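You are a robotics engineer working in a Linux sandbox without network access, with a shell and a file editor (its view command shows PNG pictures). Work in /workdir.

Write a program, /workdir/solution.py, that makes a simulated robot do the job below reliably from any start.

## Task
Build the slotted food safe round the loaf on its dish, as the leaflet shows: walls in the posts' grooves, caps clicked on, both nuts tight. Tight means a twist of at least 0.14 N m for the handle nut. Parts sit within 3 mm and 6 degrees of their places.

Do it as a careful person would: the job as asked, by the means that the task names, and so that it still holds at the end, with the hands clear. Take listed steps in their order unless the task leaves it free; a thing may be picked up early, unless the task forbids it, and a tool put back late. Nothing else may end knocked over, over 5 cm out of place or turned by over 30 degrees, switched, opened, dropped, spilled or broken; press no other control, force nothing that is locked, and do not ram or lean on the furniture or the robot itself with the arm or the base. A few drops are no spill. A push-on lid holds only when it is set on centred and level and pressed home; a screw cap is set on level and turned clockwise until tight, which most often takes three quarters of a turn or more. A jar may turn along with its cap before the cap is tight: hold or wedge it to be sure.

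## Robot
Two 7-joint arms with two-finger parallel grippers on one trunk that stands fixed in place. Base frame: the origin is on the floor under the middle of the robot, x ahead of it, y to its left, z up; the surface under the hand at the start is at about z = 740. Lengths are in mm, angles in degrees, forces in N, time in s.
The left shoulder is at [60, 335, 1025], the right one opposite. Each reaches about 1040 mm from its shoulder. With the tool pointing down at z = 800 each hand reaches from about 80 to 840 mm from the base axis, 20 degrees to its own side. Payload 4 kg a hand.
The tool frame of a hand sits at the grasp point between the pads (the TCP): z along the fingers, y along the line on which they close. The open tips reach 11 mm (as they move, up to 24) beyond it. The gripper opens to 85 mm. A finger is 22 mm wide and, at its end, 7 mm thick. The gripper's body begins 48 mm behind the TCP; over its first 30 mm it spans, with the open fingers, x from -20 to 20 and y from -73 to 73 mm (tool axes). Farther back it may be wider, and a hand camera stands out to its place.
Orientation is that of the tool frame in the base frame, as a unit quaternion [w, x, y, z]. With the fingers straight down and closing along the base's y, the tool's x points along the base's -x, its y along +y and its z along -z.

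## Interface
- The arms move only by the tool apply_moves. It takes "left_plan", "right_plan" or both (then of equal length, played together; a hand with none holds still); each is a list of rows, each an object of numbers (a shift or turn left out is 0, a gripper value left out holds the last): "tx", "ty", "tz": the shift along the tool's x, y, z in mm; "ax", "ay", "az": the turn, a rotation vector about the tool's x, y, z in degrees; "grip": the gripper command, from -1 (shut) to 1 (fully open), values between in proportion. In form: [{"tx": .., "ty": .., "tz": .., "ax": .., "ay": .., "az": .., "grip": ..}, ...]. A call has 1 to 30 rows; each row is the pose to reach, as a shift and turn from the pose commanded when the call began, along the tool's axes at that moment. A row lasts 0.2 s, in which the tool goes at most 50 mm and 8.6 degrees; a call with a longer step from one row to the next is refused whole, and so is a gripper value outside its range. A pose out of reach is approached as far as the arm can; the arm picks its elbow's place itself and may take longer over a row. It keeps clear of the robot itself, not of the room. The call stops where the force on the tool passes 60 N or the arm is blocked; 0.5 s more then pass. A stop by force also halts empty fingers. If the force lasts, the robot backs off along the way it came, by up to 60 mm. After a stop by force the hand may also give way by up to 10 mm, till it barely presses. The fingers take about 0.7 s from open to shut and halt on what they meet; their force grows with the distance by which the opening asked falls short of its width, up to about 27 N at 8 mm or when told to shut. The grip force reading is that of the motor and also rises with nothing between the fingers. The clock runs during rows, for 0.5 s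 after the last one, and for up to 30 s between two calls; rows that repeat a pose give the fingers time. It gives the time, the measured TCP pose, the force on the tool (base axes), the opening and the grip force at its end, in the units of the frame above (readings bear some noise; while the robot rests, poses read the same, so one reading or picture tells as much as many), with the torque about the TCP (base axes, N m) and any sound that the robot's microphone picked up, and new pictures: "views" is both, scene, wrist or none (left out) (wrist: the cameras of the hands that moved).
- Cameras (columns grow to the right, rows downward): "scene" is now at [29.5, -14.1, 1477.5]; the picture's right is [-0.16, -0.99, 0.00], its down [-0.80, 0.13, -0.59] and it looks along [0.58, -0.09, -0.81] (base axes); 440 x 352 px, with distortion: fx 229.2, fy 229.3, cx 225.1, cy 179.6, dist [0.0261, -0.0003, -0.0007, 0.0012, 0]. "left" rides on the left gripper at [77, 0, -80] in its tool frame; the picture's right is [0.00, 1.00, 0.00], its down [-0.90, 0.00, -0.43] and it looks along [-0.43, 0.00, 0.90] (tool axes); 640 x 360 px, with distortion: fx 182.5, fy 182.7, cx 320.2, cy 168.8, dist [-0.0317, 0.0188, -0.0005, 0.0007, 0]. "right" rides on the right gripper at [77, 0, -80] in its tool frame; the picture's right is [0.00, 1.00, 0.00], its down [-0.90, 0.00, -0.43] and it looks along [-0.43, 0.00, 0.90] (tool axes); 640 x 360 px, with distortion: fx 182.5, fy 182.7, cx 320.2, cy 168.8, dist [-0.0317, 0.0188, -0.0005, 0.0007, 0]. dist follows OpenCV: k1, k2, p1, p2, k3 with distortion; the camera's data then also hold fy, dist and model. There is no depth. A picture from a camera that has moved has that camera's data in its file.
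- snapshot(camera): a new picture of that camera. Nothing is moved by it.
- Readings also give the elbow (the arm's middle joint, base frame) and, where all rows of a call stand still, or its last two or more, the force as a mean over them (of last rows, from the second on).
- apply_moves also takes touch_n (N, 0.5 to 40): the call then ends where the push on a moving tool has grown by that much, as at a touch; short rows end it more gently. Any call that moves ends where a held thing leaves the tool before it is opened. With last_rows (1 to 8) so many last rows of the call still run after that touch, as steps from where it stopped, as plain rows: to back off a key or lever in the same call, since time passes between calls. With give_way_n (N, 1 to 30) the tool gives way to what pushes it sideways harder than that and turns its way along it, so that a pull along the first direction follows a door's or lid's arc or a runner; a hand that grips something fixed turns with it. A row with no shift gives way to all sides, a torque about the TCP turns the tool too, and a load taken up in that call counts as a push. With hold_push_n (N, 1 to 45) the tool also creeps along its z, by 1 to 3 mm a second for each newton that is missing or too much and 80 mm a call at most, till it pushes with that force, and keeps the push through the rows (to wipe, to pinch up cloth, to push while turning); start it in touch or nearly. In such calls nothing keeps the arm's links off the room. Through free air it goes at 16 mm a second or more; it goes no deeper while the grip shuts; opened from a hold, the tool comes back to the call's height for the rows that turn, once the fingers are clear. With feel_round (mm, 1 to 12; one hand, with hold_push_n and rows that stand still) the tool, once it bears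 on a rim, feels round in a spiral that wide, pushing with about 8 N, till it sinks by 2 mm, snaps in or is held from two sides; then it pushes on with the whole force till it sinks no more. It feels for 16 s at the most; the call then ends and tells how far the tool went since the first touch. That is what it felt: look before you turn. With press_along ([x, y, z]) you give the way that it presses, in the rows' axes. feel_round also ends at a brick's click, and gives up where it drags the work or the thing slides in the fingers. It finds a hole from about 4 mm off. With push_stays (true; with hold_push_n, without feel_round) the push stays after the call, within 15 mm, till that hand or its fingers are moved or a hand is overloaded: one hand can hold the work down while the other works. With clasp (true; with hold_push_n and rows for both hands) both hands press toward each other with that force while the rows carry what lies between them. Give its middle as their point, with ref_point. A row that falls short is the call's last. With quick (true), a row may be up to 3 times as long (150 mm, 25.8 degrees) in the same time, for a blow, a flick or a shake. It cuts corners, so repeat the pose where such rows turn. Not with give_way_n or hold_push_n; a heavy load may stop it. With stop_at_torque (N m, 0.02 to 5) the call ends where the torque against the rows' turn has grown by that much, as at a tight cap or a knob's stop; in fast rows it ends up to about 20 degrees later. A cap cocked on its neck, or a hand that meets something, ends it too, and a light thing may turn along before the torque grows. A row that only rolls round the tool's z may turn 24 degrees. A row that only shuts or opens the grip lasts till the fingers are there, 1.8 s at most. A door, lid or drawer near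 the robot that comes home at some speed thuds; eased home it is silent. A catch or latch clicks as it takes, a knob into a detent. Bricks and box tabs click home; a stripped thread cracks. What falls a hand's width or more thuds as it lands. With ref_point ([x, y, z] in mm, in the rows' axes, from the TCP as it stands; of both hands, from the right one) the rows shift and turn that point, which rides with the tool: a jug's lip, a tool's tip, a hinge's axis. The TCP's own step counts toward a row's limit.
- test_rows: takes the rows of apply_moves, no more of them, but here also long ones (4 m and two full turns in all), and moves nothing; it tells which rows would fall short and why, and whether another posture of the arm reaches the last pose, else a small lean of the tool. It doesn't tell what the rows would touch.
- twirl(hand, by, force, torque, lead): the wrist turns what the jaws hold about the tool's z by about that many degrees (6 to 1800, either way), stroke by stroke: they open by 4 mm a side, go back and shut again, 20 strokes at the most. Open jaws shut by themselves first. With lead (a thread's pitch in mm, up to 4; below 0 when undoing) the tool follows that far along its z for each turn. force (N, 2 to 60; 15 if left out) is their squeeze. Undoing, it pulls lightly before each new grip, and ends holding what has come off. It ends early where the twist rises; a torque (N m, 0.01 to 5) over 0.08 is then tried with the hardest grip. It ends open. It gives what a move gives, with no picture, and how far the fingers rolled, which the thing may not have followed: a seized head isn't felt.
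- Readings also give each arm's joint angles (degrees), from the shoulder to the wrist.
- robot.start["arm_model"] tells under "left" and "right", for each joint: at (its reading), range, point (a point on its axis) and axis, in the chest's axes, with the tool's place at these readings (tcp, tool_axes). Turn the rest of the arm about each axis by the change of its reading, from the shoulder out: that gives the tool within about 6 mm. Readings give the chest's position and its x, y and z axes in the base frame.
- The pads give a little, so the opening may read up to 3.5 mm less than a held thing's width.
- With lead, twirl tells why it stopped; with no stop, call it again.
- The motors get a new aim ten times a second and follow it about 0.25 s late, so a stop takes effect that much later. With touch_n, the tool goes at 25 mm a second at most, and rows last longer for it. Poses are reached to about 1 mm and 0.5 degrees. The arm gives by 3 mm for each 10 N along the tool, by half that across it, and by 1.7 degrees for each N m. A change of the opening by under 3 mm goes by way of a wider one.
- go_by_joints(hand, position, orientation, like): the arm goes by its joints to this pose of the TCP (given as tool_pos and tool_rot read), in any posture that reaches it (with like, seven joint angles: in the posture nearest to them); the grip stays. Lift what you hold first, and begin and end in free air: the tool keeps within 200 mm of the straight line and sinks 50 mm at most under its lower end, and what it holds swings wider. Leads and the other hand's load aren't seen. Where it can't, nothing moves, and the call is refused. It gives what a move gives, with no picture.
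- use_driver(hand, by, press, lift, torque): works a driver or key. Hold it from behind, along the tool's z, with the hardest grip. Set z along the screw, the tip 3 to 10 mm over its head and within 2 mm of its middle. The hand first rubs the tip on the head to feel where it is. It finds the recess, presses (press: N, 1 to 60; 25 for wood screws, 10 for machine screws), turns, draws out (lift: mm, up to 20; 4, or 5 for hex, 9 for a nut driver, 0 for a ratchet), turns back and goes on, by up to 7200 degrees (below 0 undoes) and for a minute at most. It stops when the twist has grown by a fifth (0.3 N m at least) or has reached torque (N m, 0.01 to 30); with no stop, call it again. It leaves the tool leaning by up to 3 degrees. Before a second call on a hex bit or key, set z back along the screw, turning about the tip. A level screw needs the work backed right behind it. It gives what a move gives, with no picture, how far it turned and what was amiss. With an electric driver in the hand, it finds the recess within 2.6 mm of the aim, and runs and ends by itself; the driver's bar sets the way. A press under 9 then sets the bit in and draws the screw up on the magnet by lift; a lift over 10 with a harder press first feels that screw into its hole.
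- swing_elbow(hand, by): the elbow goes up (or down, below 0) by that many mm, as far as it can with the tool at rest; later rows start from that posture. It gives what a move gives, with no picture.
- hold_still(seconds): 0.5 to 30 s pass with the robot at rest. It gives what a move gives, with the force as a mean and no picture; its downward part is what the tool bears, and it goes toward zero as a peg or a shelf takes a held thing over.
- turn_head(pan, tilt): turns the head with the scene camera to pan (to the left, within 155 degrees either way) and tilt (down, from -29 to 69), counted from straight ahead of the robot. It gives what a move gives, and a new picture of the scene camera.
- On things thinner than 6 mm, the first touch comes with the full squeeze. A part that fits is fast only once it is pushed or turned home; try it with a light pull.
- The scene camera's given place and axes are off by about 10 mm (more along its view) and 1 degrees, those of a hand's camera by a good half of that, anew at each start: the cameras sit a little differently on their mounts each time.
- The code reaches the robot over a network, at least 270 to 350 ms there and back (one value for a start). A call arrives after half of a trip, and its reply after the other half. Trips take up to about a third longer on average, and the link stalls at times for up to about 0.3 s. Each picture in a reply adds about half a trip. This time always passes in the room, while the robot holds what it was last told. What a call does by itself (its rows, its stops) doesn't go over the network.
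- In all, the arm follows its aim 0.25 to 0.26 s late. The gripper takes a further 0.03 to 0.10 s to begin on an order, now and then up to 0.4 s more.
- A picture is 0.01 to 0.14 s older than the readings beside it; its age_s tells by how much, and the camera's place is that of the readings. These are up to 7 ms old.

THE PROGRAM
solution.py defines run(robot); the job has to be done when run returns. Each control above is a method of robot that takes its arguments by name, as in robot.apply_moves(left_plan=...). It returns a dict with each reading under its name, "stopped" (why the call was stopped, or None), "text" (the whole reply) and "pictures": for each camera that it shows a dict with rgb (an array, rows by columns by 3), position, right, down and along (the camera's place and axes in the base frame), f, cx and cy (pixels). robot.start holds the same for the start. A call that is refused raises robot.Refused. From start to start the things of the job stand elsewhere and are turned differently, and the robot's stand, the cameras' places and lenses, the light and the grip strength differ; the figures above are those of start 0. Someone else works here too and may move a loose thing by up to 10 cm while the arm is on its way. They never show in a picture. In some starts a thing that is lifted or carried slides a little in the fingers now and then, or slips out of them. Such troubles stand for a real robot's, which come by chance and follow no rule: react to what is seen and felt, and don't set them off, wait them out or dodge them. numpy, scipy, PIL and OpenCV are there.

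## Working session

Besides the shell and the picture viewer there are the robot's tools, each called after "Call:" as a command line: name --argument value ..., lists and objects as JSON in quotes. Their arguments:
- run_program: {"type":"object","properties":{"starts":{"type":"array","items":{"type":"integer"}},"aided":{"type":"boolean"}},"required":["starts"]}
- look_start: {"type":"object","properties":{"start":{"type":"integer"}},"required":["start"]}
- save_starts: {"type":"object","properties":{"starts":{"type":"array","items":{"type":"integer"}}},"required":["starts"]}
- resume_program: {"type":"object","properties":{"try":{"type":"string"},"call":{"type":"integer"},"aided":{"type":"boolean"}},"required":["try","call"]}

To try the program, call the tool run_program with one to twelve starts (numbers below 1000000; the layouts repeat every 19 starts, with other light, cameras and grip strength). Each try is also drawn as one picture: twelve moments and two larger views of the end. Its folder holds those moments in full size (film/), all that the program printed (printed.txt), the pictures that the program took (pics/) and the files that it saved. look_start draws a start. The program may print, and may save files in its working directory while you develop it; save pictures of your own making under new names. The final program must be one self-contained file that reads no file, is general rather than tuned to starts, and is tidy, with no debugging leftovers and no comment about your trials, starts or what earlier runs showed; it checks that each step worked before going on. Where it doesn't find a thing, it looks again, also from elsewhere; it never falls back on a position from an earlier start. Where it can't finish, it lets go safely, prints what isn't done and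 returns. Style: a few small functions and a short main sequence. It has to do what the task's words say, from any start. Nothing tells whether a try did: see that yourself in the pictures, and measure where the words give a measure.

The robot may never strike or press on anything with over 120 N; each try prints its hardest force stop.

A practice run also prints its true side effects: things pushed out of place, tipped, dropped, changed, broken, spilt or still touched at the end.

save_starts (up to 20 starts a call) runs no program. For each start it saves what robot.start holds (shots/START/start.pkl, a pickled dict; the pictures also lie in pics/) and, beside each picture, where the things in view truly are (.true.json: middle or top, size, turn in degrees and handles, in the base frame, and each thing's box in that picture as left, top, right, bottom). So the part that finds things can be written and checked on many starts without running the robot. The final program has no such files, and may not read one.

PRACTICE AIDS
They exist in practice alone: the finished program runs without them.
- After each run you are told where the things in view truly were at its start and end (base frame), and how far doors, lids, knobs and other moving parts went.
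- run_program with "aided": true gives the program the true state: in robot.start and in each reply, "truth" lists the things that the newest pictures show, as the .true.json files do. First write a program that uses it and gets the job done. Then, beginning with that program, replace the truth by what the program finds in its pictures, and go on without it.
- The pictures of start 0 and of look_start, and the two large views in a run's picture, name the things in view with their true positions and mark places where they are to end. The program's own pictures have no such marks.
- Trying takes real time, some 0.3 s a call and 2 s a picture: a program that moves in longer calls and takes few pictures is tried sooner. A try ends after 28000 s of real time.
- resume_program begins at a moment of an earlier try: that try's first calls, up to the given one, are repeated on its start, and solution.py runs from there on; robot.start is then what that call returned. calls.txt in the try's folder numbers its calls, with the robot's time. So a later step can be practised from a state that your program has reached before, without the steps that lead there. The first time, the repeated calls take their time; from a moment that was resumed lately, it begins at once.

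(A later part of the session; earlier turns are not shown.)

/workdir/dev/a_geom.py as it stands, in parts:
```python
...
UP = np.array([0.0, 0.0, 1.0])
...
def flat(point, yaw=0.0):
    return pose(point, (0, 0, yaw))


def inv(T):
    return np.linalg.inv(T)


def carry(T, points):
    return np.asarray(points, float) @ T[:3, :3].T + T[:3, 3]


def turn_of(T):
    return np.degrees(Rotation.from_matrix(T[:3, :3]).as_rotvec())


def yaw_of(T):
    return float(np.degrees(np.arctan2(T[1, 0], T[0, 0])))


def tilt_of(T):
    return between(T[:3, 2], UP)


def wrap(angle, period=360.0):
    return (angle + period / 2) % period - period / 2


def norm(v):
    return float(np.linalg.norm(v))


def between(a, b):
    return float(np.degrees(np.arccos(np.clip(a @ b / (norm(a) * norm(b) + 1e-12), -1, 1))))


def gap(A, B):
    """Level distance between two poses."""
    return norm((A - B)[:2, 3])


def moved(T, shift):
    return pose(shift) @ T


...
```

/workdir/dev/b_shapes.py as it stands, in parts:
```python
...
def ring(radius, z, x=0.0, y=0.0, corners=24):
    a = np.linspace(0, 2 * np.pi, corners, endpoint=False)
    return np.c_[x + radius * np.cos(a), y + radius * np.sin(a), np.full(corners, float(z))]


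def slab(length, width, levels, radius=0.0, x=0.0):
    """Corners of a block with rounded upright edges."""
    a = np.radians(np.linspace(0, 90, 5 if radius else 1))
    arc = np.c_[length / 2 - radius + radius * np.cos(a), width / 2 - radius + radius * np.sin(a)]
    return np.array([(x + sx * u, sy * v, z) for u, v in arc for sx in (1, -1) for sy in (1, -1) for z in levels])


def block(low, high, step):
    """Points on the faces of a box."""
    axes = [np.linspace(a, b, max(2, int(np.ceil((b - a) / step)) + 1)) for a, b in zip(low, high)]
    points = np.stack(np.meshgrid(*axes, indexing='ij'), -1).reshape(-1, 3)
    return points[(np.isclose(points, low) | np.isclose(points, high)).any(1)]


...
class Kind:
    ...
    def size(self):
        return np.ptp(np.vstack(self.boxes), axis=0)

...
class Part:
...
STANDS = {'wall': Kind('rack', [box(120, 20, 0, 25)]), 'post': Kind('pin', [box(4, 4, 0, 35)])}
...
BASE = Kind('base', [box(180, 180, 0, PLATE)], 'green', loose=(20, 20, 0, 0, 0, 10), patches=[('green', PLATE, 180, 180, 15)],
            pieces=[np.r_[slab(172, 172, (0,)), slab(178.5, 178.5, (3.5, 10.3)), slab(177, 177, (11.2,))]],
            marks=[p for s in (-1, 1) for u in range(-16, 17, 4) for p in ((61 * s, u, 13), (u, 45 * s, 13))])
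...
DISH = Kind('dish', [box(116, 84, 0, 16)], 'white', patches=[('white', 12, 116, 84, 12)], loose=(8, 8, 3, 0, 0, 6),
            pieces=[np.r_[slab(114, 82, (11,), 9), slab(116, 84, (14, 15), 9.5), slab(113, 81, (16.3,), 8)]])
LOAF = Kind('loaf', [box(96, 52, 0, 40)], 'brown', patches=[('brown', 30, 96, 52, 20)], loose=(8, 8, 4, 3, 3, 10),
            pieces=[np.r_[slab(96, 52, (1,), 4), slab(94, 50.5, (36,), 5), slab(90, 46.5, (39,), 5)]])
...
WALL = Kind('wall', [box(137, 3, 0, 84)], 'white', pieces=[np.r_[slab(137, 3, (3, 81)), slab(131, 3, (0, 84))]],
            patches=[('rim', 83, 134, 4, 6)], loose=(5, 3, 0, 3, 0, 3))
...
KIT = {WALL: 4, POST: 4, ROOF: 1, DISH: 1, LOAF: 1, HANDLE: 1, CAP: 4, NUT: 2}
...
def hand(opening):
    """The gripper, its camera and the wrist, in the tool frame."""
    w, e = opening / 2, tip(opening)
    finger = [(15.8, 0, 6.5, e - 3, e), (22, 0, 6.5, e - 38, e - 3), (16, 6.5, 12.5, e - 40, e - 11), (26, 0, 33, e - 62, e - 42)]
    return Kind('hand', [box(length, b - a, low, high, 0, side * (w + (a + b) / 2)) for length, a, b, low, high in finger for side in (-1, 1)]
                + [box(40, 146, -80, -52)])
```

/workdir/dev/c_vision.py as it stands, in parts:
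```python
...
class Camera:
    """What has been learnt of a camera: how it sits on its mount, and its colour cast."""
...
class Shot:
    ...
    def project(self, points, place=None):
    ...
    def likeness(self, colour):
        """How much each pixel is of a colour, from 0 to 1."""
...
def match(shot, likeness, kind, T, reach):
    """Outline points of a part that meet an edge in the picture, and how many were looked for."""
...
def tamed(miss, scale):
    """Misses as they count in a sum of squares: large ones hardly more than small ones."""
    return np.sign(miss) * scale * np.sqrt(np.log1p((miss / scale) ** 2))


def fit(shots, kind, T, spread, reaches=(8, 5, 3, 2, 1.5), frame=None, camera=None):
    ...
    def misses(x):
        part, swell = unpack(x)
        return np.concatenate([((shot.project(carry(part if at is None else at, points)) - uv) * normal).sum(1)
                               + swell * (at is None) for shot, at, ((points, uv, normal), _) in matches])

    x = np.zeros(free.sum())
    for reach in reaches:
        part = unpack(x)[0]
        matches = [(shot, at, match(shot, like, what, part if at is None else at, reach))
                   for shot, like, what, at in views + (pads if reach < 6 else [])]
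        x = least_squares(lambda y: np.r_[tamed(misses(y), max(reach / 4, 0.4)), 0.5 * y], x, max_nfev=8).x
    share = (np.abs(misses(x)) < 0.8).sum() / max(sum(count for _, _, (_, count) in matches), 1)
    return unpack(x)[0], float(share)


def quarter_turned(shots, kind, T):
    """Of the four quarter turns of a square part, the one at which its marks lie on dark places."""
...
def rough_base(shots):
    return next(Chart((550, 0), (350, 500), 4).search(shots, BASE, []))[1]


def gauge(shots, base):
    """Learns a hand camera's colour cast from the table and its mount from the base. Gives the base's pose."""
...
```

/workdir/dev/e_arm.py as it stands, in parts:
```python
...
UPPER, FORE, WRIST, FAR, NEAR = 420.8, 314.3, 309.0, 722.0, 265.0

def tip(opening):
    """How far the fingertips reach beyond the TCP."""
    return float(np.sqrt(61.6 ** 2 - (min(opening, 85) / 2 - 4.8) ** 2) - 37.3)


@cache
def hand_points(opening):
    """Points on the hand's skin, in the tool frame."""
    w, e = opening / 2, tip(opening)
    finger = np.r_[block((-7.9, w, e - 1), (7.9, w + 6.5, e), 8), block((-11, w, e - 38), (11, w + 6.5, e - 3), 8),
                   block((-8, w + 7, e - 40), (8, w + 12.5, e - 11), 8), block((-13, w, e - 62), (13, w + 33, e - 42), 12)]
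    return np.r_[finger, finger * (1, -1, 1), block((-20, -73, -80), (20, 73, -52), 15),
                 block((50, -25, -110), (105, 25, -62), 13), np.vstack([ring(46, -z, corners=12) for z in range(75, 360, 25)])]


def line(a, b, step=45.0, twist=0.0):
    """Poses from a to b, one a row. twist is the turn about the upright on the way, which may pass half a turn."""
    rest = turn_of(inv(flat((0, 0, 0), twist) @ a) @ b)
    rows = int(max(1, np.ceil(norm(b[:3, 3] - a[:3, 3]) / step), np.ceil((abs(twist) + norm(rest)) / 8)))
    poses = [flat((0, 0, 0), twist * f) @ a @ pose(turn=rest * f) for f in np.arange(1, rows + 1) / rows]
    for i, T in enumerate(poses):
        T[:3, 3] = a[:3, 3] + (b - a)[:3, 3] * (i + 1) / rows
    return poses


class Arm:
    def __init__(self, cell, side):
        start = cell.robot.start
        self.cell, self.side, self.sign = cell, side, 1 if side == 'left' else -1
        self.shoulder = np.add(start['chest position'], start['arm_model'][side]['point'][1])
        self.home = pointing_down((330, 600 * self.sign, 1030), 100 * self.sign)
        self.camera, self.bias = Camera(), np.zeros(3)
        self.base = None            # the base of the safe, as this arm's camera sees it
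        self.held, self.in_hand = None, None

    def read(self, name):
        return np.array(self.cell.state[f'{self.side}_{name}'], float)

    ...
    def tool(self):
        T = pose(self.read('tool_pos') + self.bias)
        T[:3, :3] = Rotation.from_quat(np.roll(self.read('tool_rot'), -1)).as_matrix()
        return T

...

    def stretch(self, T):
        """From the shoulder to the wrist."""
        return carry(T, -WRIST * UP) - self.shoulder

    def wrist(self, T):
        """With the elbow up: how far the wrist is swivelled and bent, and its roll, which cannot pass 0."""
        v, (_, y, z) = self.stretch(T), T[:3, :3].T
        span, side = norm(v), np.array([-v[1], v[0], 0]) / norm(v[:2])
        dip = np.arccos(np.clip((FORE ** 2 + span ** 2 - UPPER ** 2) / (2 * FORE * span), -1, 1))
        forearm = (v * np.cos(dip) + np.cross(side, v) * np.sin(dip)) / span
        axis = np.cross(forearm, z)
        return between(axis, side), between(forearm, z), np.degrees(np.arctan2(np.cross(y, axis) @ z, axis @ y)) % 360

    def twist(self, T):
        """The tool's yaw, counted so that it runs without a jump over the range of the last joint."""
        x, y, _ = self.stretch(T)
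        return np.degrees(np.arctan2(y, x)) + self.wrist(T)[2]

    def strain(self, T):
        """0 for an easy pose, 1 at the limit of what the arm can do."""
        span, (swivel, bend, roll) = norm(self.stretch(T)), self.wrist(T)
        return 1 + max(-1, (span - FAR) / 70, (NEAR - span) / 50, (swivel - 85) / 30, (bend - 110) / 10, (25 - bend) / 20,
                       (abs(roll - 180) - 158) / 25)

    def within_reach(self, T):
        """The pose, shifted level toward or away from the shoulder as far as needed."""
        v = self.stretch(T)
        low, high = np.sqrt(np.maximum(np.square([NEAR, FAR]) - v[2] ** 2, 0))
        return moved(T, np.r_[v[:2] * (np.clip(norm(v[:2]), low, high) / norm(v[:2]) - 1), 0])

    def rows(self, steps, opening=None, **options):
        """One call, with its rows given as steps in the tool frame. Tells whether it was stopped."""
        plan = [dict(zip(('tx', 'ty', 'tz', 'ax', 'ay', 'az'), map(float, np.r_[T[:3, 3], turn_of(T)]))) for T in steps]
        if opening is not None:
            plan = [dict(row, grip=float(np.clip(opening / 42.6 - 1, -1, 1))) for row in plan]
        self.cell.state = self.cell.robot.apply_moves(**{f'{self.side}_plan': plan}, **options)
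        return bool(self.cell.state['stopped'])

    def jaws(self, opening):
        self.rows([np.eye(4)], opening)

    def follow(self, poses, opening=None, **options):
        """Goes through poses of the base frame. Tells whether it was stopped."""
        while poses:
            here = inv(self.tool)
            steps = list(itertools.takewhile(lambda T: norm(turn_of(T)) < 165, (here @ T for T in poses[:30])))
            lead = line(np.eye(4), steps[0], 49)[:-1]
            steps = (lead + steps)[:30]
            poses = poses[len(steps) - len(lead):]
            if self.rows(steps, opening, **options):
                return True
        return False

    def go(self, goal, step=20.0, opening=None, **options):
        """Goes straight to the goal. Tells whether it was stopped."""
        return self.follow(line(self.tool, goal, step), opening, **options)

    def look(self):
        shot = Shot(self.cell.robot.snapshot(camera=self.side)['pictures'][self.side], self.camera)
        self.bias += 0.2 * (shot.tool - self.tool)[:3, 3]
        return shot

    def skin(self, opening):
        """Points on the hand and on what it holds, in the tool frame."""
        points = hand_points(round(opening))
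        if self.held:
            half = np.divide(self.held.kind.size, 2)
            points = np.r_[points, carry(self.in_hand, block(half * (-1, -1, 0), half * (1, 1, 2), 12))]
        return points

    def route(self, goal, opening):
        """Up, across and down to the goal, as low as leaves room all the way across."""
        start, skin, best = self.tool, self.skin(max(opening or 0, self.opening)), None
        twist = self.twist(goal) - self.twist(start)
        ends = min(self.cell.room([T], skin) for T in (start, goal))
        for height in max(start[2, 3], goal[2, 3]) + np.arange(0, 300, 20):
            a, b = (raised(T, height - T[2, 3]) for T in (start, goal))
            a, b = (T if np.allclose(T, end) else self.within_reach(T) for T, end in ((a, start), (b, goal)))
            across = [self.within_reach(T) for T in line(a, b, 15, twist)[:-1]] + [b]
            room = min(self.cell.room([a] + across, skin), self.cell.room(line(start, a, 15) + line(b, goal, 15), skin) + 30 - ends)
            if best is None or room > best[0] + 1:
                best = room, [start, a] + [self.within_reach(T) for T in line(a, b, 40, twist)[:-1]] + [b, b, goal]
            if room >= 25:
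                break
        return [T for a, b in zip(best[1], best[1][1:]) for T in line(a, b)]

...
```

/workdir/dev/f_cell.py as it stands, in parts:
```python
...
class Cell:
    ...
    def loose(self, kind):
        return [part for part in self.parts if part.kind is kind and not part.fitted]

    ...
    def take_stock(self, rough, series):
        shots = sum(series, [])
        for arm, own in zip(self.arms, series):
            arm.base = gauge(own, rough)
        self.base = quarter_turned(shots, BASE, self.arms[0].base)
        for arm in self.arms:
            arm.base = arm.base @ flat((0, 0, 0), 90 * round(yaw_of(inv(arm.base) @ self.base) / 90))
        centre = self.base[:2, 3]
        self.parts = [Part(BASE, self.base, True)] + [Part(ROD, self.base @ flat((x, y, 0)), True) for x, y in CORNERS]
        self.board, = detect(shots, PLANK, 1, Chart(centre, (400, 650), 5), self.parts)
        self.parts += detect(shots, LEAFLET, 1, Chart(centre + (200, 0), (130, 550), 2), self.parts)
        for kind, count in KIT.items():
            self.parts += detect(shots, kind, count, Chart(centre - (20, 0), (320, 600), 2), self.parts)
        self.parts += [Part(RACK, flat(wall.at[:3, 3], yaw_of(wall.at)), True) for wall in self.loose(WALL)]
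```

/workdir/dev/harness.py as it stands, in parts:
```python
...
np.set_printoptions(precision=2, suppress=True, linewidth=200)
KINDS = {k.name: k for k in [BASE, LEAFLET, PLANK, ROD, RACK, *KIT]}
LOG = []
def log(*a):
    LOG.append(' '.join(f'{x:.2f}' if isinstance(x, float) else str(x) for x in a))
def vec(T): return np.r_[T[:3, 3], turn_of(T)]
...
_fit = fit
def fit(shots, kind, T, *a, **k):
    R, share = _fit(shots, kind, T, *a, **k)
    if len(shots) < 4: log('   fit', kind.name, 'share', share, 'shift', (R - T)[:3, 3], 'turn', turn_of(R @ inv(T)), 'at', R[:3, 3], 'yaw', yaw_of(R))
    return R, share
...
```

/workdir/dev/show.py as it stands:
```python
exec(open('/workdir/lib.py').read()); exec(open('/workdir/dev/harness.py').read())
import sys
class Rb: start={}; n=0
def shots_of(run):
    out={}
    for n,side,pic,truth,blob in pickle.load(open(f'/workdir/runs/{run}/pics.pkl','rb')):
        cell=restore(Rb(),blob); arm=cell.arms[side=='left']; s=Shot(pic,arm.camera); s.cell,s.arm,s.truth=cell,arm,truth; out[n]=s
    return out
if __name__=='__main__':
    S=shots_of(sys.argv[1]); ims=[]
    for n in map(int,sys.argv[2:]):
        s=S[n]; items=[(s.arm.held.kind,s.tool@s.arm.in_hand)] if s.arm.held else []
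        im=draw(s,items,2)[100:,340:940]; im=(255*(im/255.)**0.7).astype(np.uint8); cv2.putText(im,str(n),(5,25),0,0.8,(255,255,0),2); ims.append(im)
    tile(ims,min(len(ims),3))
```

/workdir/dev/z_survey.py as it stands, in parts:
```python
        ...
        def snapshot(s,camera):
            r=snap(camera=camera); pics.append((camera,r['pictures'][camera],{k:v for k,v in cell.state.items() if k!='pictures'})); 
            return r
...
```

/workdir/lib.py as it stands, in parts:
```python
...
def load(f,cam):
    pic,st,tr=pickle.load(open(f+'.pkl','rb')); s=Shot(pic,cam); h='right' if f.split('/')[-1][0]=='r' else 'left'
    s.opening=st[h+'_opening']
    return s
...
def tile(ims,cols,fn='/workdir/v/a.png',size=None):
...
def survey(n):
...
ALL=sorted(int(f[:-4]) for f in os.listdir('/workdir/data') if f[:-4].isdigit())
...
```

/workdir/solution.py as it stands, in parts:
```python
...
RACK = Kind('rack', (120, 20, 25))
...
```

```bash
cd /workdir && python3 - <<'E'
s=open('dev/a_geom.py').read()
s=s.replace('''    return np.asarray(points, float) @ T[:3, :3].T + T[:3, 3]''','''    return np.asarray(points, float) @ T[:3, :3].T + T[:3, 3]''')
s=s.replace('''    return float(np.degrees(np.arccos(np.clip(a @ b / (norm(a) * norm(b) + 1e-12), -1, 1))))''','''    return np.degrees(np.arctan2(np.linalg.norm(np.cross(a, b), axis=-1), (a * b).sum(-1)))''')
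open('dev/a_geom.py','w').write(s)

s=open('dev/e_arm.py').read()
a=s.index('def tip('); b=s.index('def line(')
s=s[:a]+'''@cache
def hand_points(opening):
    """Points on the skin of the hand, its camera and the wrist, in the tool frame."""
    return np.vstack([block(low, high, 8 if high[2] > -15 else 13) for low, high in hand(opening).boxes]
                     + [block((50, -25, -110), (105, 25, -62), 13)] + [ring(46, -z, corners=12) for z in range(75, 360, 25)])


'''+s[b:]
s=s.replace('''        self.base = None            # the base of the safe, as this arm's camera sees it
        self.held, self.in_hand = None, None
''','''        self.miss = np.zeros(3)     # by how much the tool happened to miss its last aim
        self.held, self.in_hand = None, None
''')
a=s.index('    def stretch'); b=s.index('    def within_reach')
s=s[:a]+'''    def stretch(self, T):
        """From the shoulder to the wrist."""
        return T[..., :3, 3] - WRIST * T[..., :3, 2] - self.shoulder

    def wrist(self, T):
        """With the elbow up: how far the wrist is swivelled and bent, and its roll, which cannot pass 0."""
        v, y, z = self.stretch(T), T[..., :3, 1], T[..., :3, 2]
        span, side = np.linalg.norm(v, axis=-1, keepdims=True), np.cross(UP, v)
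        side /= np.linalg.norm(side, axis=-1, keepdims=True)
        dip = np.arccos(np.clip((FORE ** 2 + span ** 2 - UPPER ** 2) / (2 * FORE * span), -1, 1))
        forearm = v * np.cos(dip) + np.cross(side, v) * np.sin(dip)
        axis = np.cross(forearm, z)
        return between(axis, side), between(forearm, z), np.degrees(np.arctan2((np.cross(y, axis) * z).sum(-1), (axis * y).sum(-1))) % 360

    def twist(self, T):
        """The tool's yaw, counted so that it runs without a jump over the range of the last joint."""
        x, y, _ = self.stretch(T)
        return np.degrees(np.arctan2(y, x)) + self.wrist(T)[2]

    def strain(self, T):
        """0 for an easy pose, 1 at the limit of what the arm can do."""
        span, (swivel, bend, roll) = np.linalg.norm(self.stretch(T), axis=-1), self.wrist(T)
        return np.maximum(0, 1 + np.max([(span - FAR) / 70, (NEAR - span) / 50, (swivel - 85) / 30, (bend - 110) / 10, (25 - bend) / 20,
                                         (abs(roll - 180) - 158) / 25], 0))

'''+s[b:]
a=s.index('    def rows'); b=s.index('    def route')
s=s[:a]+'''    def rows(self, steps, opening=None, **options):
        """One call, with its rows given as steps in the tool frame. Tells whether it was stopped."""
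        plan = [dict(zip(('tx', 'ty', 'tz', 'ax', 'ay', 'az'), map(float, np.r_[T[:3, 3], turn_of(T)]))) for T in steps]
        if opening is not None:
            plan = [dict(row, grip=float(np.clip(opening / 42.6 - 1, -1, 1))) for row in plan]
        aim = moved(self.tool, -self.miss) @ steps[-1]
        self.cell.state = self.cell.robot.apply_moves(**{f'{self.side}_plan': plan}, **options)
        miss = (self.tool - aim)[:3, 3]
        self.miss = miss / 2 if norm(miss) < 1.5 else np.zeros(3)
        return bool(self.cell.state['stopped'])

    def jaws(self, opening):
        self.rows([np.eye(4)], opening)

    def follow(self, poses, opening=None, **options):
        """Goes through poses of the base frame. Tells whether it was stopped."""
        while poses:
            here = inv(moved(self.tool, -self.miss))
            steps = list(itertools.takewhile(lambda T: norm(turn_of(T)) < 165, (here @ T for T in poses[:30])))
            lead = line(np.eye(4), steps[0], 49)[:-1]
            steps = (lead + steps)[:30]
            poses = poses[len(steps) - len(lead):]
            if self.rows(steps, opening, **options):
                return True
        return False

    def go(self, goal, step=20.0, opening=None, **options):
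        """Goes straight to the goal. Tells whether it was stopped."""
        return self.follow(line(self.tool, goal, step), opening, **options)

    def look(self):
        shot = Shot(self.cell.robot.snapshot(camera=self.side)['pictures'][self.side], self.camera)
        self.bias += 0.2 * (shot.tool - self.tool)[:3, 3]
        if self.held:
            self.held.at = shot.tool @ self.in_hand
        shot.things = [Part(part.kind, part.at) for part in self.cell.parts] + [Part(hand(round(self.opening)), shot.tool)]
        return shot

    def skin(self, opening):
        """Points on the hand and on what it holds, in the tool frame."""
        points = hand_points(round(opening))
        return np.r_[points, carry(self.in_hand, self.held.kind.skin)] if self.held else points

'''+s[b:]
open('dev/e_arm.py','w').write(s)

s=open('dev/f_cell.py').read()
s=s.replace('''        for arm, own in zip(self.arms, series):
            arm.base = gauge(own, rough)
        self.base = quarter_turned(shots, BASE, self.arms[0].base)
        for arm in self.arms:
            arm.base = arm.base @ flat((0, 0, 0), 90 * round(yaw_of(inv(arm.base) @ self.base) / 90))
''','''        bases = [gauge(own, rough) for own in series]
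        self.base = quarter_turned(shots, BASE, line(*bases)[-1])
''').replace("line(*bases)[-1]","fit(shots, BASE, bases[0], BASE.loose, (2, 1.5))[0]")
s=s.replace('''        self.parts += [Part(RACK, flat(wall.at[:3, 3], yaw_of(wall.at)), True) for wall in self.loose(WALL)]
''','''        self.parts += [Part(STANDS[part.kind.name], flat(part.at[:3, 3], yaw_of(part.at))) for part in self.parts if part.kind.name in STANDS]

    def shift_safe(self, base):
        for part in self.parts:
            if part.fitted:
                part.at = base @ inv(self.base) @ part.at
        self.base = base
''')
open('dev/f_cell.py','w').write(s)
s=open('dev/harness.py').read()
s=s.replace("ROD, RACK, *KIT]","ROD, *STANDS.values(), *KIT]")
open('dev/harness.py','w').write(s)
E
cat > dev/t14.py <<'E'
# close-up fits against the truth
exec(open('/workdir/dev/show.py').read().split("if __name__")[0])
NAMES={'wall':'slotted wall','post':'corner post','roof':'slotted roof','dish':'cake dish','loaf':'carrot cake loaf','handle':'bow handle','cap':'rod cap','nut':'handle nut','base':'food safe base'}
def true_of(s,kind,T):
    mid=carry(T,UP*{'base':55,'roof':11}.get(kind.name,kind.size[2]/2)); c=[t for t in s.truth if t['name']==NAMES[kind.name] and norm(mid-t['centre'])<20]
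    return np.r_[mid-c[0]['centre'],wrap(yaw_of(T)-c[0]['yaw'],kind.period) if kind.period else 0,tilt_of(T),c[0]['tilt']].round(1) if c else None
def prep(run):
    S=shots_of(run)
    for n,s in S.items():
        if s.arm.held: s.arm.held.at=s.tool@s.arm.in_hand
        op=[l for l in open(f'runs/{run}/log.txt') if l.startswith(f'#{n-1} ')][0].split(' op ')[1].split()[0]
        for p in s.cell.parts:
            if p.kind.name=='rack': p.fitted=False
        s.things=[Part(p.kind,p.at) for p in s.cell.parts]+[Part(hand(round(float(op))),s.tool)]
    return S
if __name__=='__main__':
  S=prep(sys.argv[1])
  for n,s in S.items():
    c=s.cell; arm=s.arm; print(n,arm.side[0],end=' ')
    if arm.held:
        p=arm.held; T,sh=_fit([s],p.kind,p.at,(3,0,2,0,4,0),frame=s.tool); print('HELD',p.kind.name,round(sh,2),vec(inv(s.tool)@T@inv(p.at)@s.tool)[[0,2,4]],true_of(s,p.kind,T),end='')
    else:
        p=min((p for p in c.parts if p.kind in KIT),key=lambda p:gap(p.at,s.tool)+(30 if p.kind is DISH and n>45 else 0)+(0 if abs(p.at[2,3]+p.kind.size[2]-s.tool[2,3]+60)<25 else 99))
        T,sh=_fit([s],p.kind,p.at,np.multiply(p.kind.loose,(1,1,0,1,1,1))); print('    ',p.kind.name,round(sh,2),(T-p.at)[:2,3],true_of(s,p.kind,T),end='')
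    if gap(s.tool,c.base)<130:
        T,sh=_fit([s],BASE,c.base,(2,2,0,0,0,1),(5,3,2,1.5)); print('   BASE',round(sh,2),match(s,s.likeness('green'),BASE,T,2)[1],T[:2,3],round(yaw_of(T),2),end='')
    print()
E
python3 dev/t14.py 012_start10 | sed 's/  */ /g'
```

```text
29 l dish 0.92 [1.49 0.43] [ 0.8 0.5 0.1 -0. 0. 0. ]
35 l HELD dish 0.85 [ 0.92 0.14 -0.15] [ 0.1 -1.6 0.3 -0.4 0.7 1. ] BASE 0.91 217 [522.13 -69.58] -90.02
41 l dish 0.97 [1.02 0.69] [-0.1 -0.2 -0. 0.2 0. 0. ] BASE 0.87 235 [522.31 -69.71] -90.03
44 r loaf 0.64 [1.35 3.27] [ 0.1 2.1 -0.9 0.2 2.7 0. ]
50 r HELD loaf 0.42 [1.6 1.46 0.63] [-1. -0.2 0.5 0.1 0.5 0. ] BASE 0.9 234 [521.52 -69.4 ] -89.95
56 r loaf 0.77 [ 0.51 -0.31] [ 0. -0.8 -1. -0.1 1.9 0. ] BASE 0.89 242 [521.9 -69.51] -89.9
58 r post 0.92 [-0.33 -1.05] [-0.7 -0.2 -0.5 0.1 0. 0. ]
65 r HELD post 0.9 [-0.46 0.04 0.32] [-0.5 0.9 -0.9 -0.8 0.4 0. ] BASE 0.88 140 [521.88 -68.08] -90.05
71 r post 0.85 [-0.48 0.23] [-0.4 -0.5 0.5 0.8 0. 0. ] BASE 0.83 174 [522. -67.7] -90.04
75 l post 0.87 [0.93 0.19] [0.5 0.4 0.1 0.5 0. 0. ]
81 l HELD post 0.91 [ 1.13 -1.93 -0.4 ] [1.3 0.6 1.4 0.2 0.3 0. ] BASE 0.91 247 [522.13 -69.29] -89.9
87 l post 0.83 [1.75 1.13] [ 0.4 1. 0.5 -0.8 0. 0. ] BASE 0.91 179 [524.08 -69. ] -90.56
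89 l post 0.87 [ 0.48 -0.15] [0.4 0.3 0.7 0.6 0. 0. ]
95 l HELD post 0.86 [-2.91 2.08 0.38] [ 0.4 2.2 -2.4 -1.1 0.3 0. ] BASE 0.94 127 [523.68 -68.88] -91.07
102 l post 0.5 [-0.17 -6.63] [-0.1 -6.8 0.5 -3.4 0. 0. ] BASE 0.76 160 [522.58 -70.19] -90.07
104 l post 0.92 [0.67 0.04] [ 0.4 0.4 0.2 -0.1 0. 0. ]
110 l HELD post 0.77 [-3.02 1.33 -0.87] [ 1.6 0.5 0.7 -0.2 1.1 1. ] BASE 0.78 122 [521.12 -69.88] -89.75
118 l post 0.46 [ 7.38 -0.28] [ 6. 1. 0.5 -1.6 0. 0. ] BASE 0.62 149 [521.58 -69.49] -91.05
120 l wall 1.0 [-0.15 -0.08] [-0.4 0. -0. -0.2 2.7 3. ]
126 l HELD wall 0.8 [ 1.11 -0.31 0.31] [ 1. 0.7 -0.1 -0.1 0.3 0. ] BASE 0.81 197 [522.88 -69.72] -90.28
132 l wall 1.0 [ 1.27 -1.07] [-0.1 0.3 -0. -0.2 0.4 0. ] BASE 0.91 230 [523.03 -69.35] -90.05
134 l wall 1.0 [ 0.43 -0.11] [ 0.2 0.5 -0.1 -0. 2.5 3. ]
140 l HELD wall 0.95 [ 0.57 -1.68 -0.37] [ 0.6 -0.5 1.2 -0.1 0.6 1. ] BASE 0.98 162 [522.83 -70.63] -90.08
146 l wall 1.0 [ 1.07 -0.94] [-0. -0.1 -0. -0.2 0. 0. ] BASE 0.99 164 [522.14 -70.8 ] -89.97
149 r wall 1.0 [-0.36 -0.49] [-0.6 0.3 -0. -0. 2.7 3. ]
155 r HELD wall 0.74 [-0.14 -2.28 1.95] [-0.1 0.6 2.3 -0. 2. 0. ] BASE 0.98 119 [520.99 -69.5 ] -89.95
161 r wall 1.0 [-1.17 -0. ] [-1. -0.7 -0. 0.1 0.5 0. ] BASE 0.99 68 [522.46 -69.84] -89.93
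163 r wall 1.0 [-1.93 -0.81] [-0.8 0. 0. -0. 3.1 3. ]
169 r HELD wall 0.82 [ 0.4 -1.74 -0.17] [0.5 0.5 1.9 0.1 0.3 0. ] BASE 0.7 112 [523.1 -68.83] -89.96
175 r wall 0.98 [-0.13 1.75] [-1. 1.3 -0. -0.3 0.6 0. ] BASE 0.67 118 [522.89 -70.43] -89.96
177 r roof 0.93 [-0.16 0.31] [ 0. 0.7 0.6 -0.5 0.2 0. ]
183 r HELD roof 0.92 [-0.27 -0.22 -0.12] [-0.5 0.8 0.1 0.2 0.4 0. ] BASE 0.0 0 [521.87 -69.94] -89.83
189 r roof 0.97 [0.32 0.27] [ 0.2 0.3 -0. -0.1 0.1 0. ] BASE 0.0 0 [521.87 -69.94] -89.83
194 l cap 1.0 [-0.73 0.5 ] [-0.1 1.2 0. 0. 0. 0. ]
200 l HELD cap 0.9 [ 0.14 0.14 -0.88] [0.5 0.7 0.2 0. 1.1 1. ] BASE 0.0 0 [521.87 -69.94] -89.83
206 l post 0.0 [ 0. -0.] [-0.3 0.8 0.5 0.2 0. 0. ] BASE 0.0 0 [521.87 -69.94] -89.83
208 l cap 1.0 [0.32 0.2 ] [0.5 0.8 0. 0. 0. 0. ]
214 l HELD cap 0.7 [ 0.09 0.3 -0.56] [-0.1 -0. 0. 0. 0.7 0. ] BASE 0.94 80 [522.05 -70.89] -90.01
220 l post 0.49 [-0.84 -6.33] [-0.8 -6.5 0.5 -1.7 0. 0. ] BASE 0.99 74 [521.58 -70.27] -89.66
223 r cap 0.91 [-0.58 -1.77] [-0.4 0.8 0. 0. 0. 0. ]
229 r HELD cap 0.88 [ 0.8 -0.97 0.43] [-0.7 0.3 0.9 0. 0.3 0. ] BASE 0.0 0 [521.87 -69.94] -89.83
235 r post 0.0 [0. 0.] [0.1 0.3 0.5 0.2 0. 0. ] BASE 0.0 0 [521.87 -69.94] -89.83
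238 l cap 0.87 [-0.23 -1.77] [ 0.2 -0. 0. 0. 0. 0. ]
```

```bash
cd /workdir && cat > /tmp/q.py <<'E'
exec(open('/workdir/dev/t14.py').read().split("if __name__=='__main__':\n  S=prep")[0])
S=prep('012_start10'); ims=[]
for n,kind,T in ((65,BASE,flat((522,-70,750),-90)),(71,BASE,flat((522,-70,750),-90)),(87,BASE,flat((522,-70,750),-90)),(110,BASE,flat((522,-70,750),-90)),(44,LOAF,flat((349,-479,750),-68)),(56,LOAF,flat((522,-70,766),90))):
    s=S[n]; sc=4; im=cv2.resize(s.rgb.astype(np.uint8)[...,::-1],None,fx=sc,fy=sc,interpolation=cv2.INTER_CUBIC)
    (P,U,N),c=match(s,s.likeness(kind.colour),kind,T,3); V=s.project(carry(T,P))
    for u,v in zip(U[::2],V[::2]):
        cv2.circle(im,tuple(np.round((u+.5)*sc-.5).astype(int)),1,(0,0,255),-1); cv2.circle(im,tuple(np.round((v+.5)*sc-.5).astype(int)),1,(255,0,0),-1)
    lo=np.maximum(U.min(0)-10,0).astype(int)*sc; hi=(U.max(0)+10).astype(int)*sc
    ims.append(np.ascontiguousarray(im[lo[1]:hi[1],lo[0]:hi[0]][::-1,::-1]))
tile(ims,3,size=(660,560))
E
python3 /tmp/q.py
```

```text
(no output)
```

View /workdir/v/a.png

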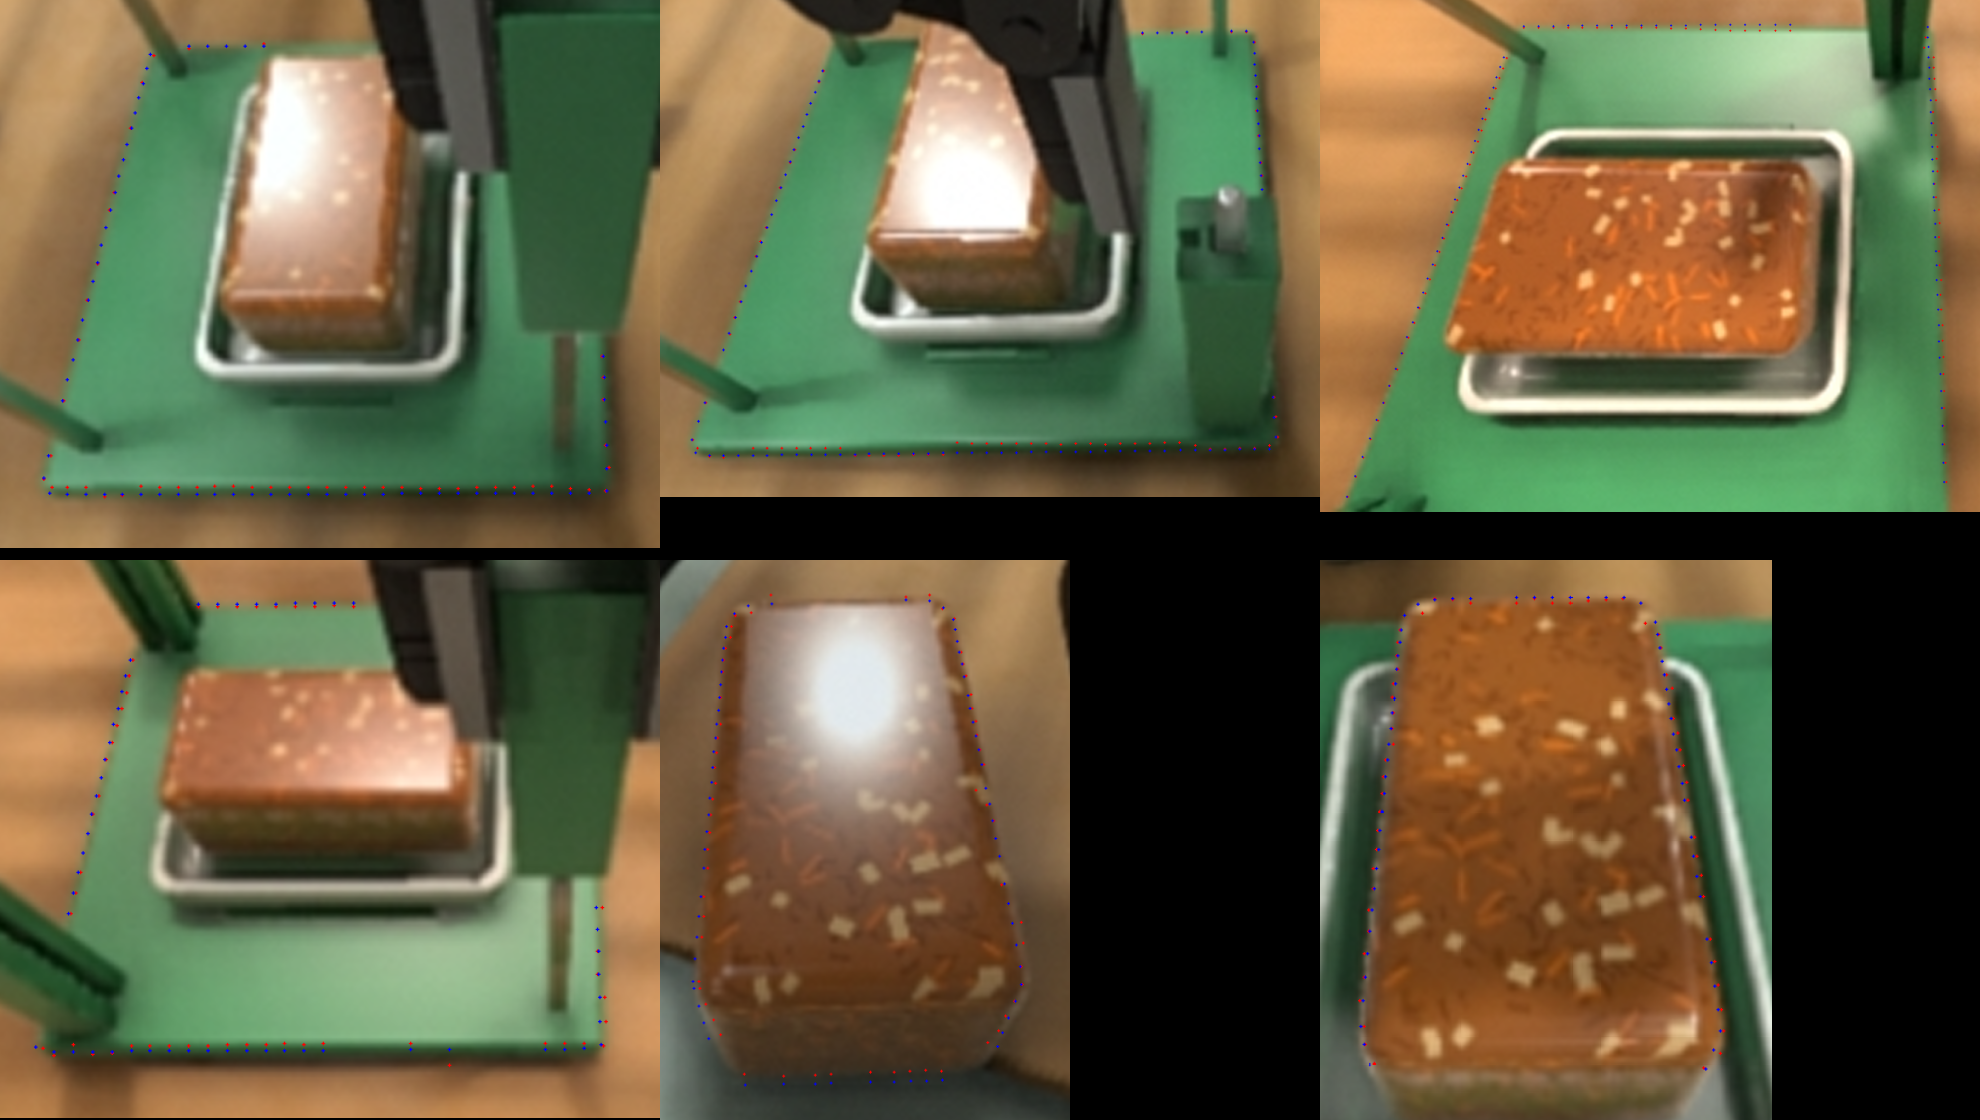

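```bash
cd /workdir && python3 - <<'E'
s=open('dev/c_vision.py').read()
s=s.replace('''        x = least_squares(lambda y: np.r_[tamed(misses(y), max(reach / 4, 0.4)), 0.5 * y], x, max_nfev=8).x
''','''        trust = min(1.0, np.sqrt(30 * len(matches) / (len(misses(x)) + 1)))
        x = least_squares(lambda y: np.r_[trust * tamed(misses(y), max(reach / 4, 0.4)), 0.5 * y], x, max_nfev=8).x
''')
open('dev/c_vision.py','w').write(s)
E
cat > dev/t15.py <<'E'
exec(open('/workdir/lib.py').read())
import sys
w,z=map(float,sys.argv[1:3])
if w: BASE.pieces=[slab(w,w,(z,))]
E=[];M={}
for n in ALL:
    c,S,cams=survey(n); st=pickle.load(open(f'shots/{n}/start.pkl','rb'))
    B=rough_base([Shot(p,Camera()) for p in st['pictures'].values()])
    for h in ('right','left'):
        T=gauge(S[h],B); e=T[:2,3]-(np.round((T[:2,3]-(22.5,30))/50)*50+(22.5,30)); sh=[fit([s],BASE,T,(3,3,0,0,0,1),(2,1.5)) for s in S[h]]
        E.append(np.r_[e,wrap(yaw_of(T),90),np.mean([a[1] for a in sh]),np.sqrt(np.mean([gap(a[0],T)**2 for a in sh]))])
E=np.array(E); print(w,z,'right',E[::2].mean(0),'left',E[1::2].mean(0),'sd',E.std(0),'max',abs(E).max(0))
E
(python3 dev/t15.py 0 0; python3 dev/t15.py 178.5 10.8) & (python3 dev/t15.py 178.5 11.5; python3 dev/t15.py 179.5 10.8); wait
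```

```text
0.0 0.0 right [-0.64 -0.03  0.17  0.93  0.74] left [-0.41 -0.05 -0.04  0.89  0.54] sd [0.44 0.45 0.12 0.02 0.14] max [1.57 1.08 0.29 0.95 1.09]
178.5 11.5 right [-0.67 -0.31  0.06  0.92  0.91] left [-0.55  0.39  0.08  0.9   0.87] sd [0.47 0.52 0.07 0.02 0.27] max [1.42 1.19 0.18 0.96 1.72]
179.5 10.8 right [-0.57 -0.18  0.03  0.92  0.69] left [-0.51  0.15  0.05  0.89  0.56] sd [0.47 0.45 0.06 0.02 0.18] max [1.38 1.05 0.16 0.95 1.34]
178.5 10.8 right [-0.59 -0.24  0.04  0.93  0.68] left [-0.46  0.21  0.06  0.91  0.59] sd [0.45 0.48 0.06 0.02 0.15] max [1.39 1.17 0.15 0.96 1.19]
```

```bash
cd /workdir && python3 - <<'E'
s=open('dev/b_shapes.py').read()
s=s.replace("pieces=[np.r_[slab(172, 172, (0,)), slab(178.5, 178.5, (3.5, 10.3)), slab(177, 177, (11.2,))]],","pieces=[slab(179, 179, (10.8,))],")
open('dev/b_shapes.py','w').write(s)
s=open('dev/t14.py').read()
s=s.replace("(3,0,2,0,4,0)","(2,0,0.7,0,2,0)").replace("(2,2,0,0,0,1),(5,3,2,1.5)","(1.5,1.5,0,0,0,0.5),(3,2,1.5)")
open('dev/t14.py','w').write(s)
E
grep -n "179, 179" dev/b_shapes.py | head -2; grep -n trust dev/c_vision.py; python3 dev/t14.py 012_start10 | sed 's/  */ /g' | head -36
```

```text
80:            pieces=[slab(179, 179, (10.8,))],
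179:        trust = min(1.0, np.sqrt(30 * len(matches) / (len(misses(x)) + 1)))
180:        x = least_squares(lambda y: np.r_[trust * tamed(misses(y), max(reach / 4, 0.4)), 0.5 * y], x, max_nfev=8).x
29 l dish 0.9 [1.61 0.41] [ 0.9 0.4 0.1 -0. 0. 0. ]
35 l HELD dish 0.85 [ 0.74 0.34 -0.13] [ 0.1 -1.4 0.1 -0.4 0.7 1. ] BASE 0.91 217 [522.07 -69.55] -90.0
41 l dish 0.97 [1.02 0.7 ] [-0.1 -0.2 -0. 0.2 0. 0. ] BASE 0.86 235 [522.13 -69.68] -90.01
44 r loaf 0.66 [-0. 2.96] [-0.3 1.9 -0.9 0.3 1.5 0. ]
50 r HELD loaf 0.43 [1.74 1.13 0.77] [-1. 0. 0.8 0.1 0.6 0. ] BASE 0.87 235 [521.52 -69.45] -89.95
56 r loaf 0.76 [ 0.24 -0.6 ] [-0.1 -1.1 -1. -0.2 1.8 0. ] BASE 0.86 242 [521.86 -69.58] -89.89
58 r post 0.92 [-0.33 -1.05] [-0.7 -0.2 -0.5 0.1 0. 0. ]
65 r HELD post 0.89 [-0.45 0.04 0.32] [-0.5 0.9 -0.9 -0.8 0.4 0. ] BASE 0.9 141 [522.07 -69.65] -90.07
71 r post 0.64 [-0.38 -3.48] [-0.3 -4.2 0.5 1.1 0. 0. ] BASE 0.92 177 [522.24 -69.94] -89.96
75 l post 0.87 [0.92 0.18] [0.5 0.4 0.1 0.5 0. 0. ]
81 l HELD post 0.92 [-0.44 -0.31 -0.06] [-0.1 0.6 -0.2 0.2 0.1 0. ] BASE 0.89 248 [521.95 -69.18] -89.89
87 l post 0.83 [1.73 1.13] [ 0.4 1. 0.5 -0.8 0. 0. ] BASE 0.86 178 [523.75 -68.85] -90.43
89 l post 0.88 [ 0.49 -0.15] [0.5 0.3 0.7 0.6 0. 0. ]
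95 l HELD post 0.86 [-1.3 0.41 0.02] [ 0.4 0.8 -0.8 -1.1 0.1 0. ] BASE 0.85 125 [523.24 -69.89] -90.54
102 l post 0.52 [-0.16 -6.64] [-0.1 -6.8 0.5 -3.3 0. 0. ] BASE 0.86 163 [522.42 -70.82] -90.33
104 l post 0.92 [0.67 0.04] [ 0.4 0.4 0.2 -0.1 0. 0. ]
110 l HELD post 0.77 [-1.97 0.24 -1.17] [ 2.4 0.5 1.8 -0.2 1.4 1. ] BASE 0.78 120 [522.31 -69.41] -89.9
118 l post 0.54 [ 4.29 -0.47] [2.9 0.8 0.5 0.2 0. 0. ] BASE 0.65 152 [522.53 -68.89] -90.12
120 l wall 1.0 [-0.16 -0.06] [-0.4 0. -0. -0.2 2.7 3. ]
126 l HELD wall 0.81 [0.9 0.01 0.48] [ 0.9 0.7 -0.5 -0.1 0.4 0. ] BASE 0.8 198 [522.85 -69.58] -90.13
132 l wall 1.0 [ 1.34 -1.09] [-0. 0.3 -0. -0.2 0.4 0. ] BASE 0.92 232 [523.03 -69.21] -89.98
134 l wall 1.0 [ 0.42 -0.11] [ 0.2 0.5 -0.1 -0. 2.6 3. ]
140 l HELD wall 0.97 [ 0.16 -0.17 -0.23] [ 0.6 -0.2 -0.4 -0.1 0.4 1. ] BASE 0.98 162 [522.69 -70.61] -90.05
146 l wall 1.0 [ 1.01 -0.76] [-0. 0.1 -0. -0.2 0.1 0. ] BASE 0.97 167 [521.96 -70.78] -89.97
149 r wall 1.0 [-0.2 -0.48] [-0.5 0.3 -0. -0. 2.6 3. ]
155 r HELD wall 0.75 [-0.37 -0.25 2.66] [-0.1 1.2 0.3 -0. 2.7 0. ] BASE 0.97 119 [521.09 -69.49] -89.93
161 r wall 1.0 [-0.99 -0. ] [-0.9 -0.7 -0. 0.1 0.3 0. ] BASE 0.99 70 [522.23 -69.31] -89.87
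163 r wall 1.0 [-1.85 -0.78] [-0.8 0.1 0. -0. 3.1 3. ]
169 r HELD wall 0.83 [ 0.28 -0.37 -0.09] [0.4 0.5 0.6 0.1 0.2 0. ] BASE 0.67 112 [522.75 -68.58] -89.88
175 r wall 0.94 [-0.15 1.63] [-1.1 1.3 -0. -0.3 0.5 0. ] BASE 0.68 118 [522.6 -70.17] -89.95
177 r roof 0.92 [-0.03 -0.1 ] [ 0.2 0.2 0.6 -0.4 0.3 0. ]
183 r HELD roof 0.92 [-0.25 -0.23 -0.13] [-0.5 0.8 0.1 0.2 0.4 0. ] BASE 0.0 0 [521.87 -69.94] -89.83
189 r roof 0.97 [0.3 0.27] [ 0.2 0.3 -0. -0.1 0. 0. ] BASE 0.0 0 [521.87 -69.94] -89.83
194 l cap 1.0 [-0.72 0.5 ] [-0.1 1.2 0. 0. 0. 0. ]
200 l HELD cap 0.9 [-0. 0.04 -0.34] [0.6 0.7 0.3 0. 0.6 1. ] BASE 0.0 0 [521.87 -69.94] -89.83
206 l post 0.0 [ 0. -0.] [-0.3 0.8 0.5 0.2 0. 0. ] BASE 0.0 0 [521.87 -69.94] -89.83
```

```bash
cd /workdir && cat > /tmp/q.py <<'E'
exec(open('/workdir/dev/t14.py').read().split("if __name__=='__main__':\n  S=prep")[0])
S=prep('012_start10'); ims=[]
for n in (126,140,155,169):
    s=S[n]; p=s.arm.held; kind,T=p.kind,p.at; sc=3; im=cv2.resize(s.rgb.astype(np.uint8)[...,::-1],None,fx=sc,fy=sc,interpolation=cv2.INTER_CUBIC)
    (P,U,N),c=match(s,s.likeness(kind.colour),kind,T,3); V=s.project(carry(T,P))
    for u,v in zip(U,V):
        cv2.circle(im,tuple(np.round((u+.5)*sc-.5).astype(int)),1,(0,0,255),-1); cv2.circle(im,tuple(np.round((v+.5)*sc-.5).astype(int)),1,(255,0,0),-1)
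    ims.append(np.ascontiguousarray(im[::-1,::-1][:,720:1200]))
tile(ims,4)
E
python3 /tmp/q.py
```

```text
(no output)
```

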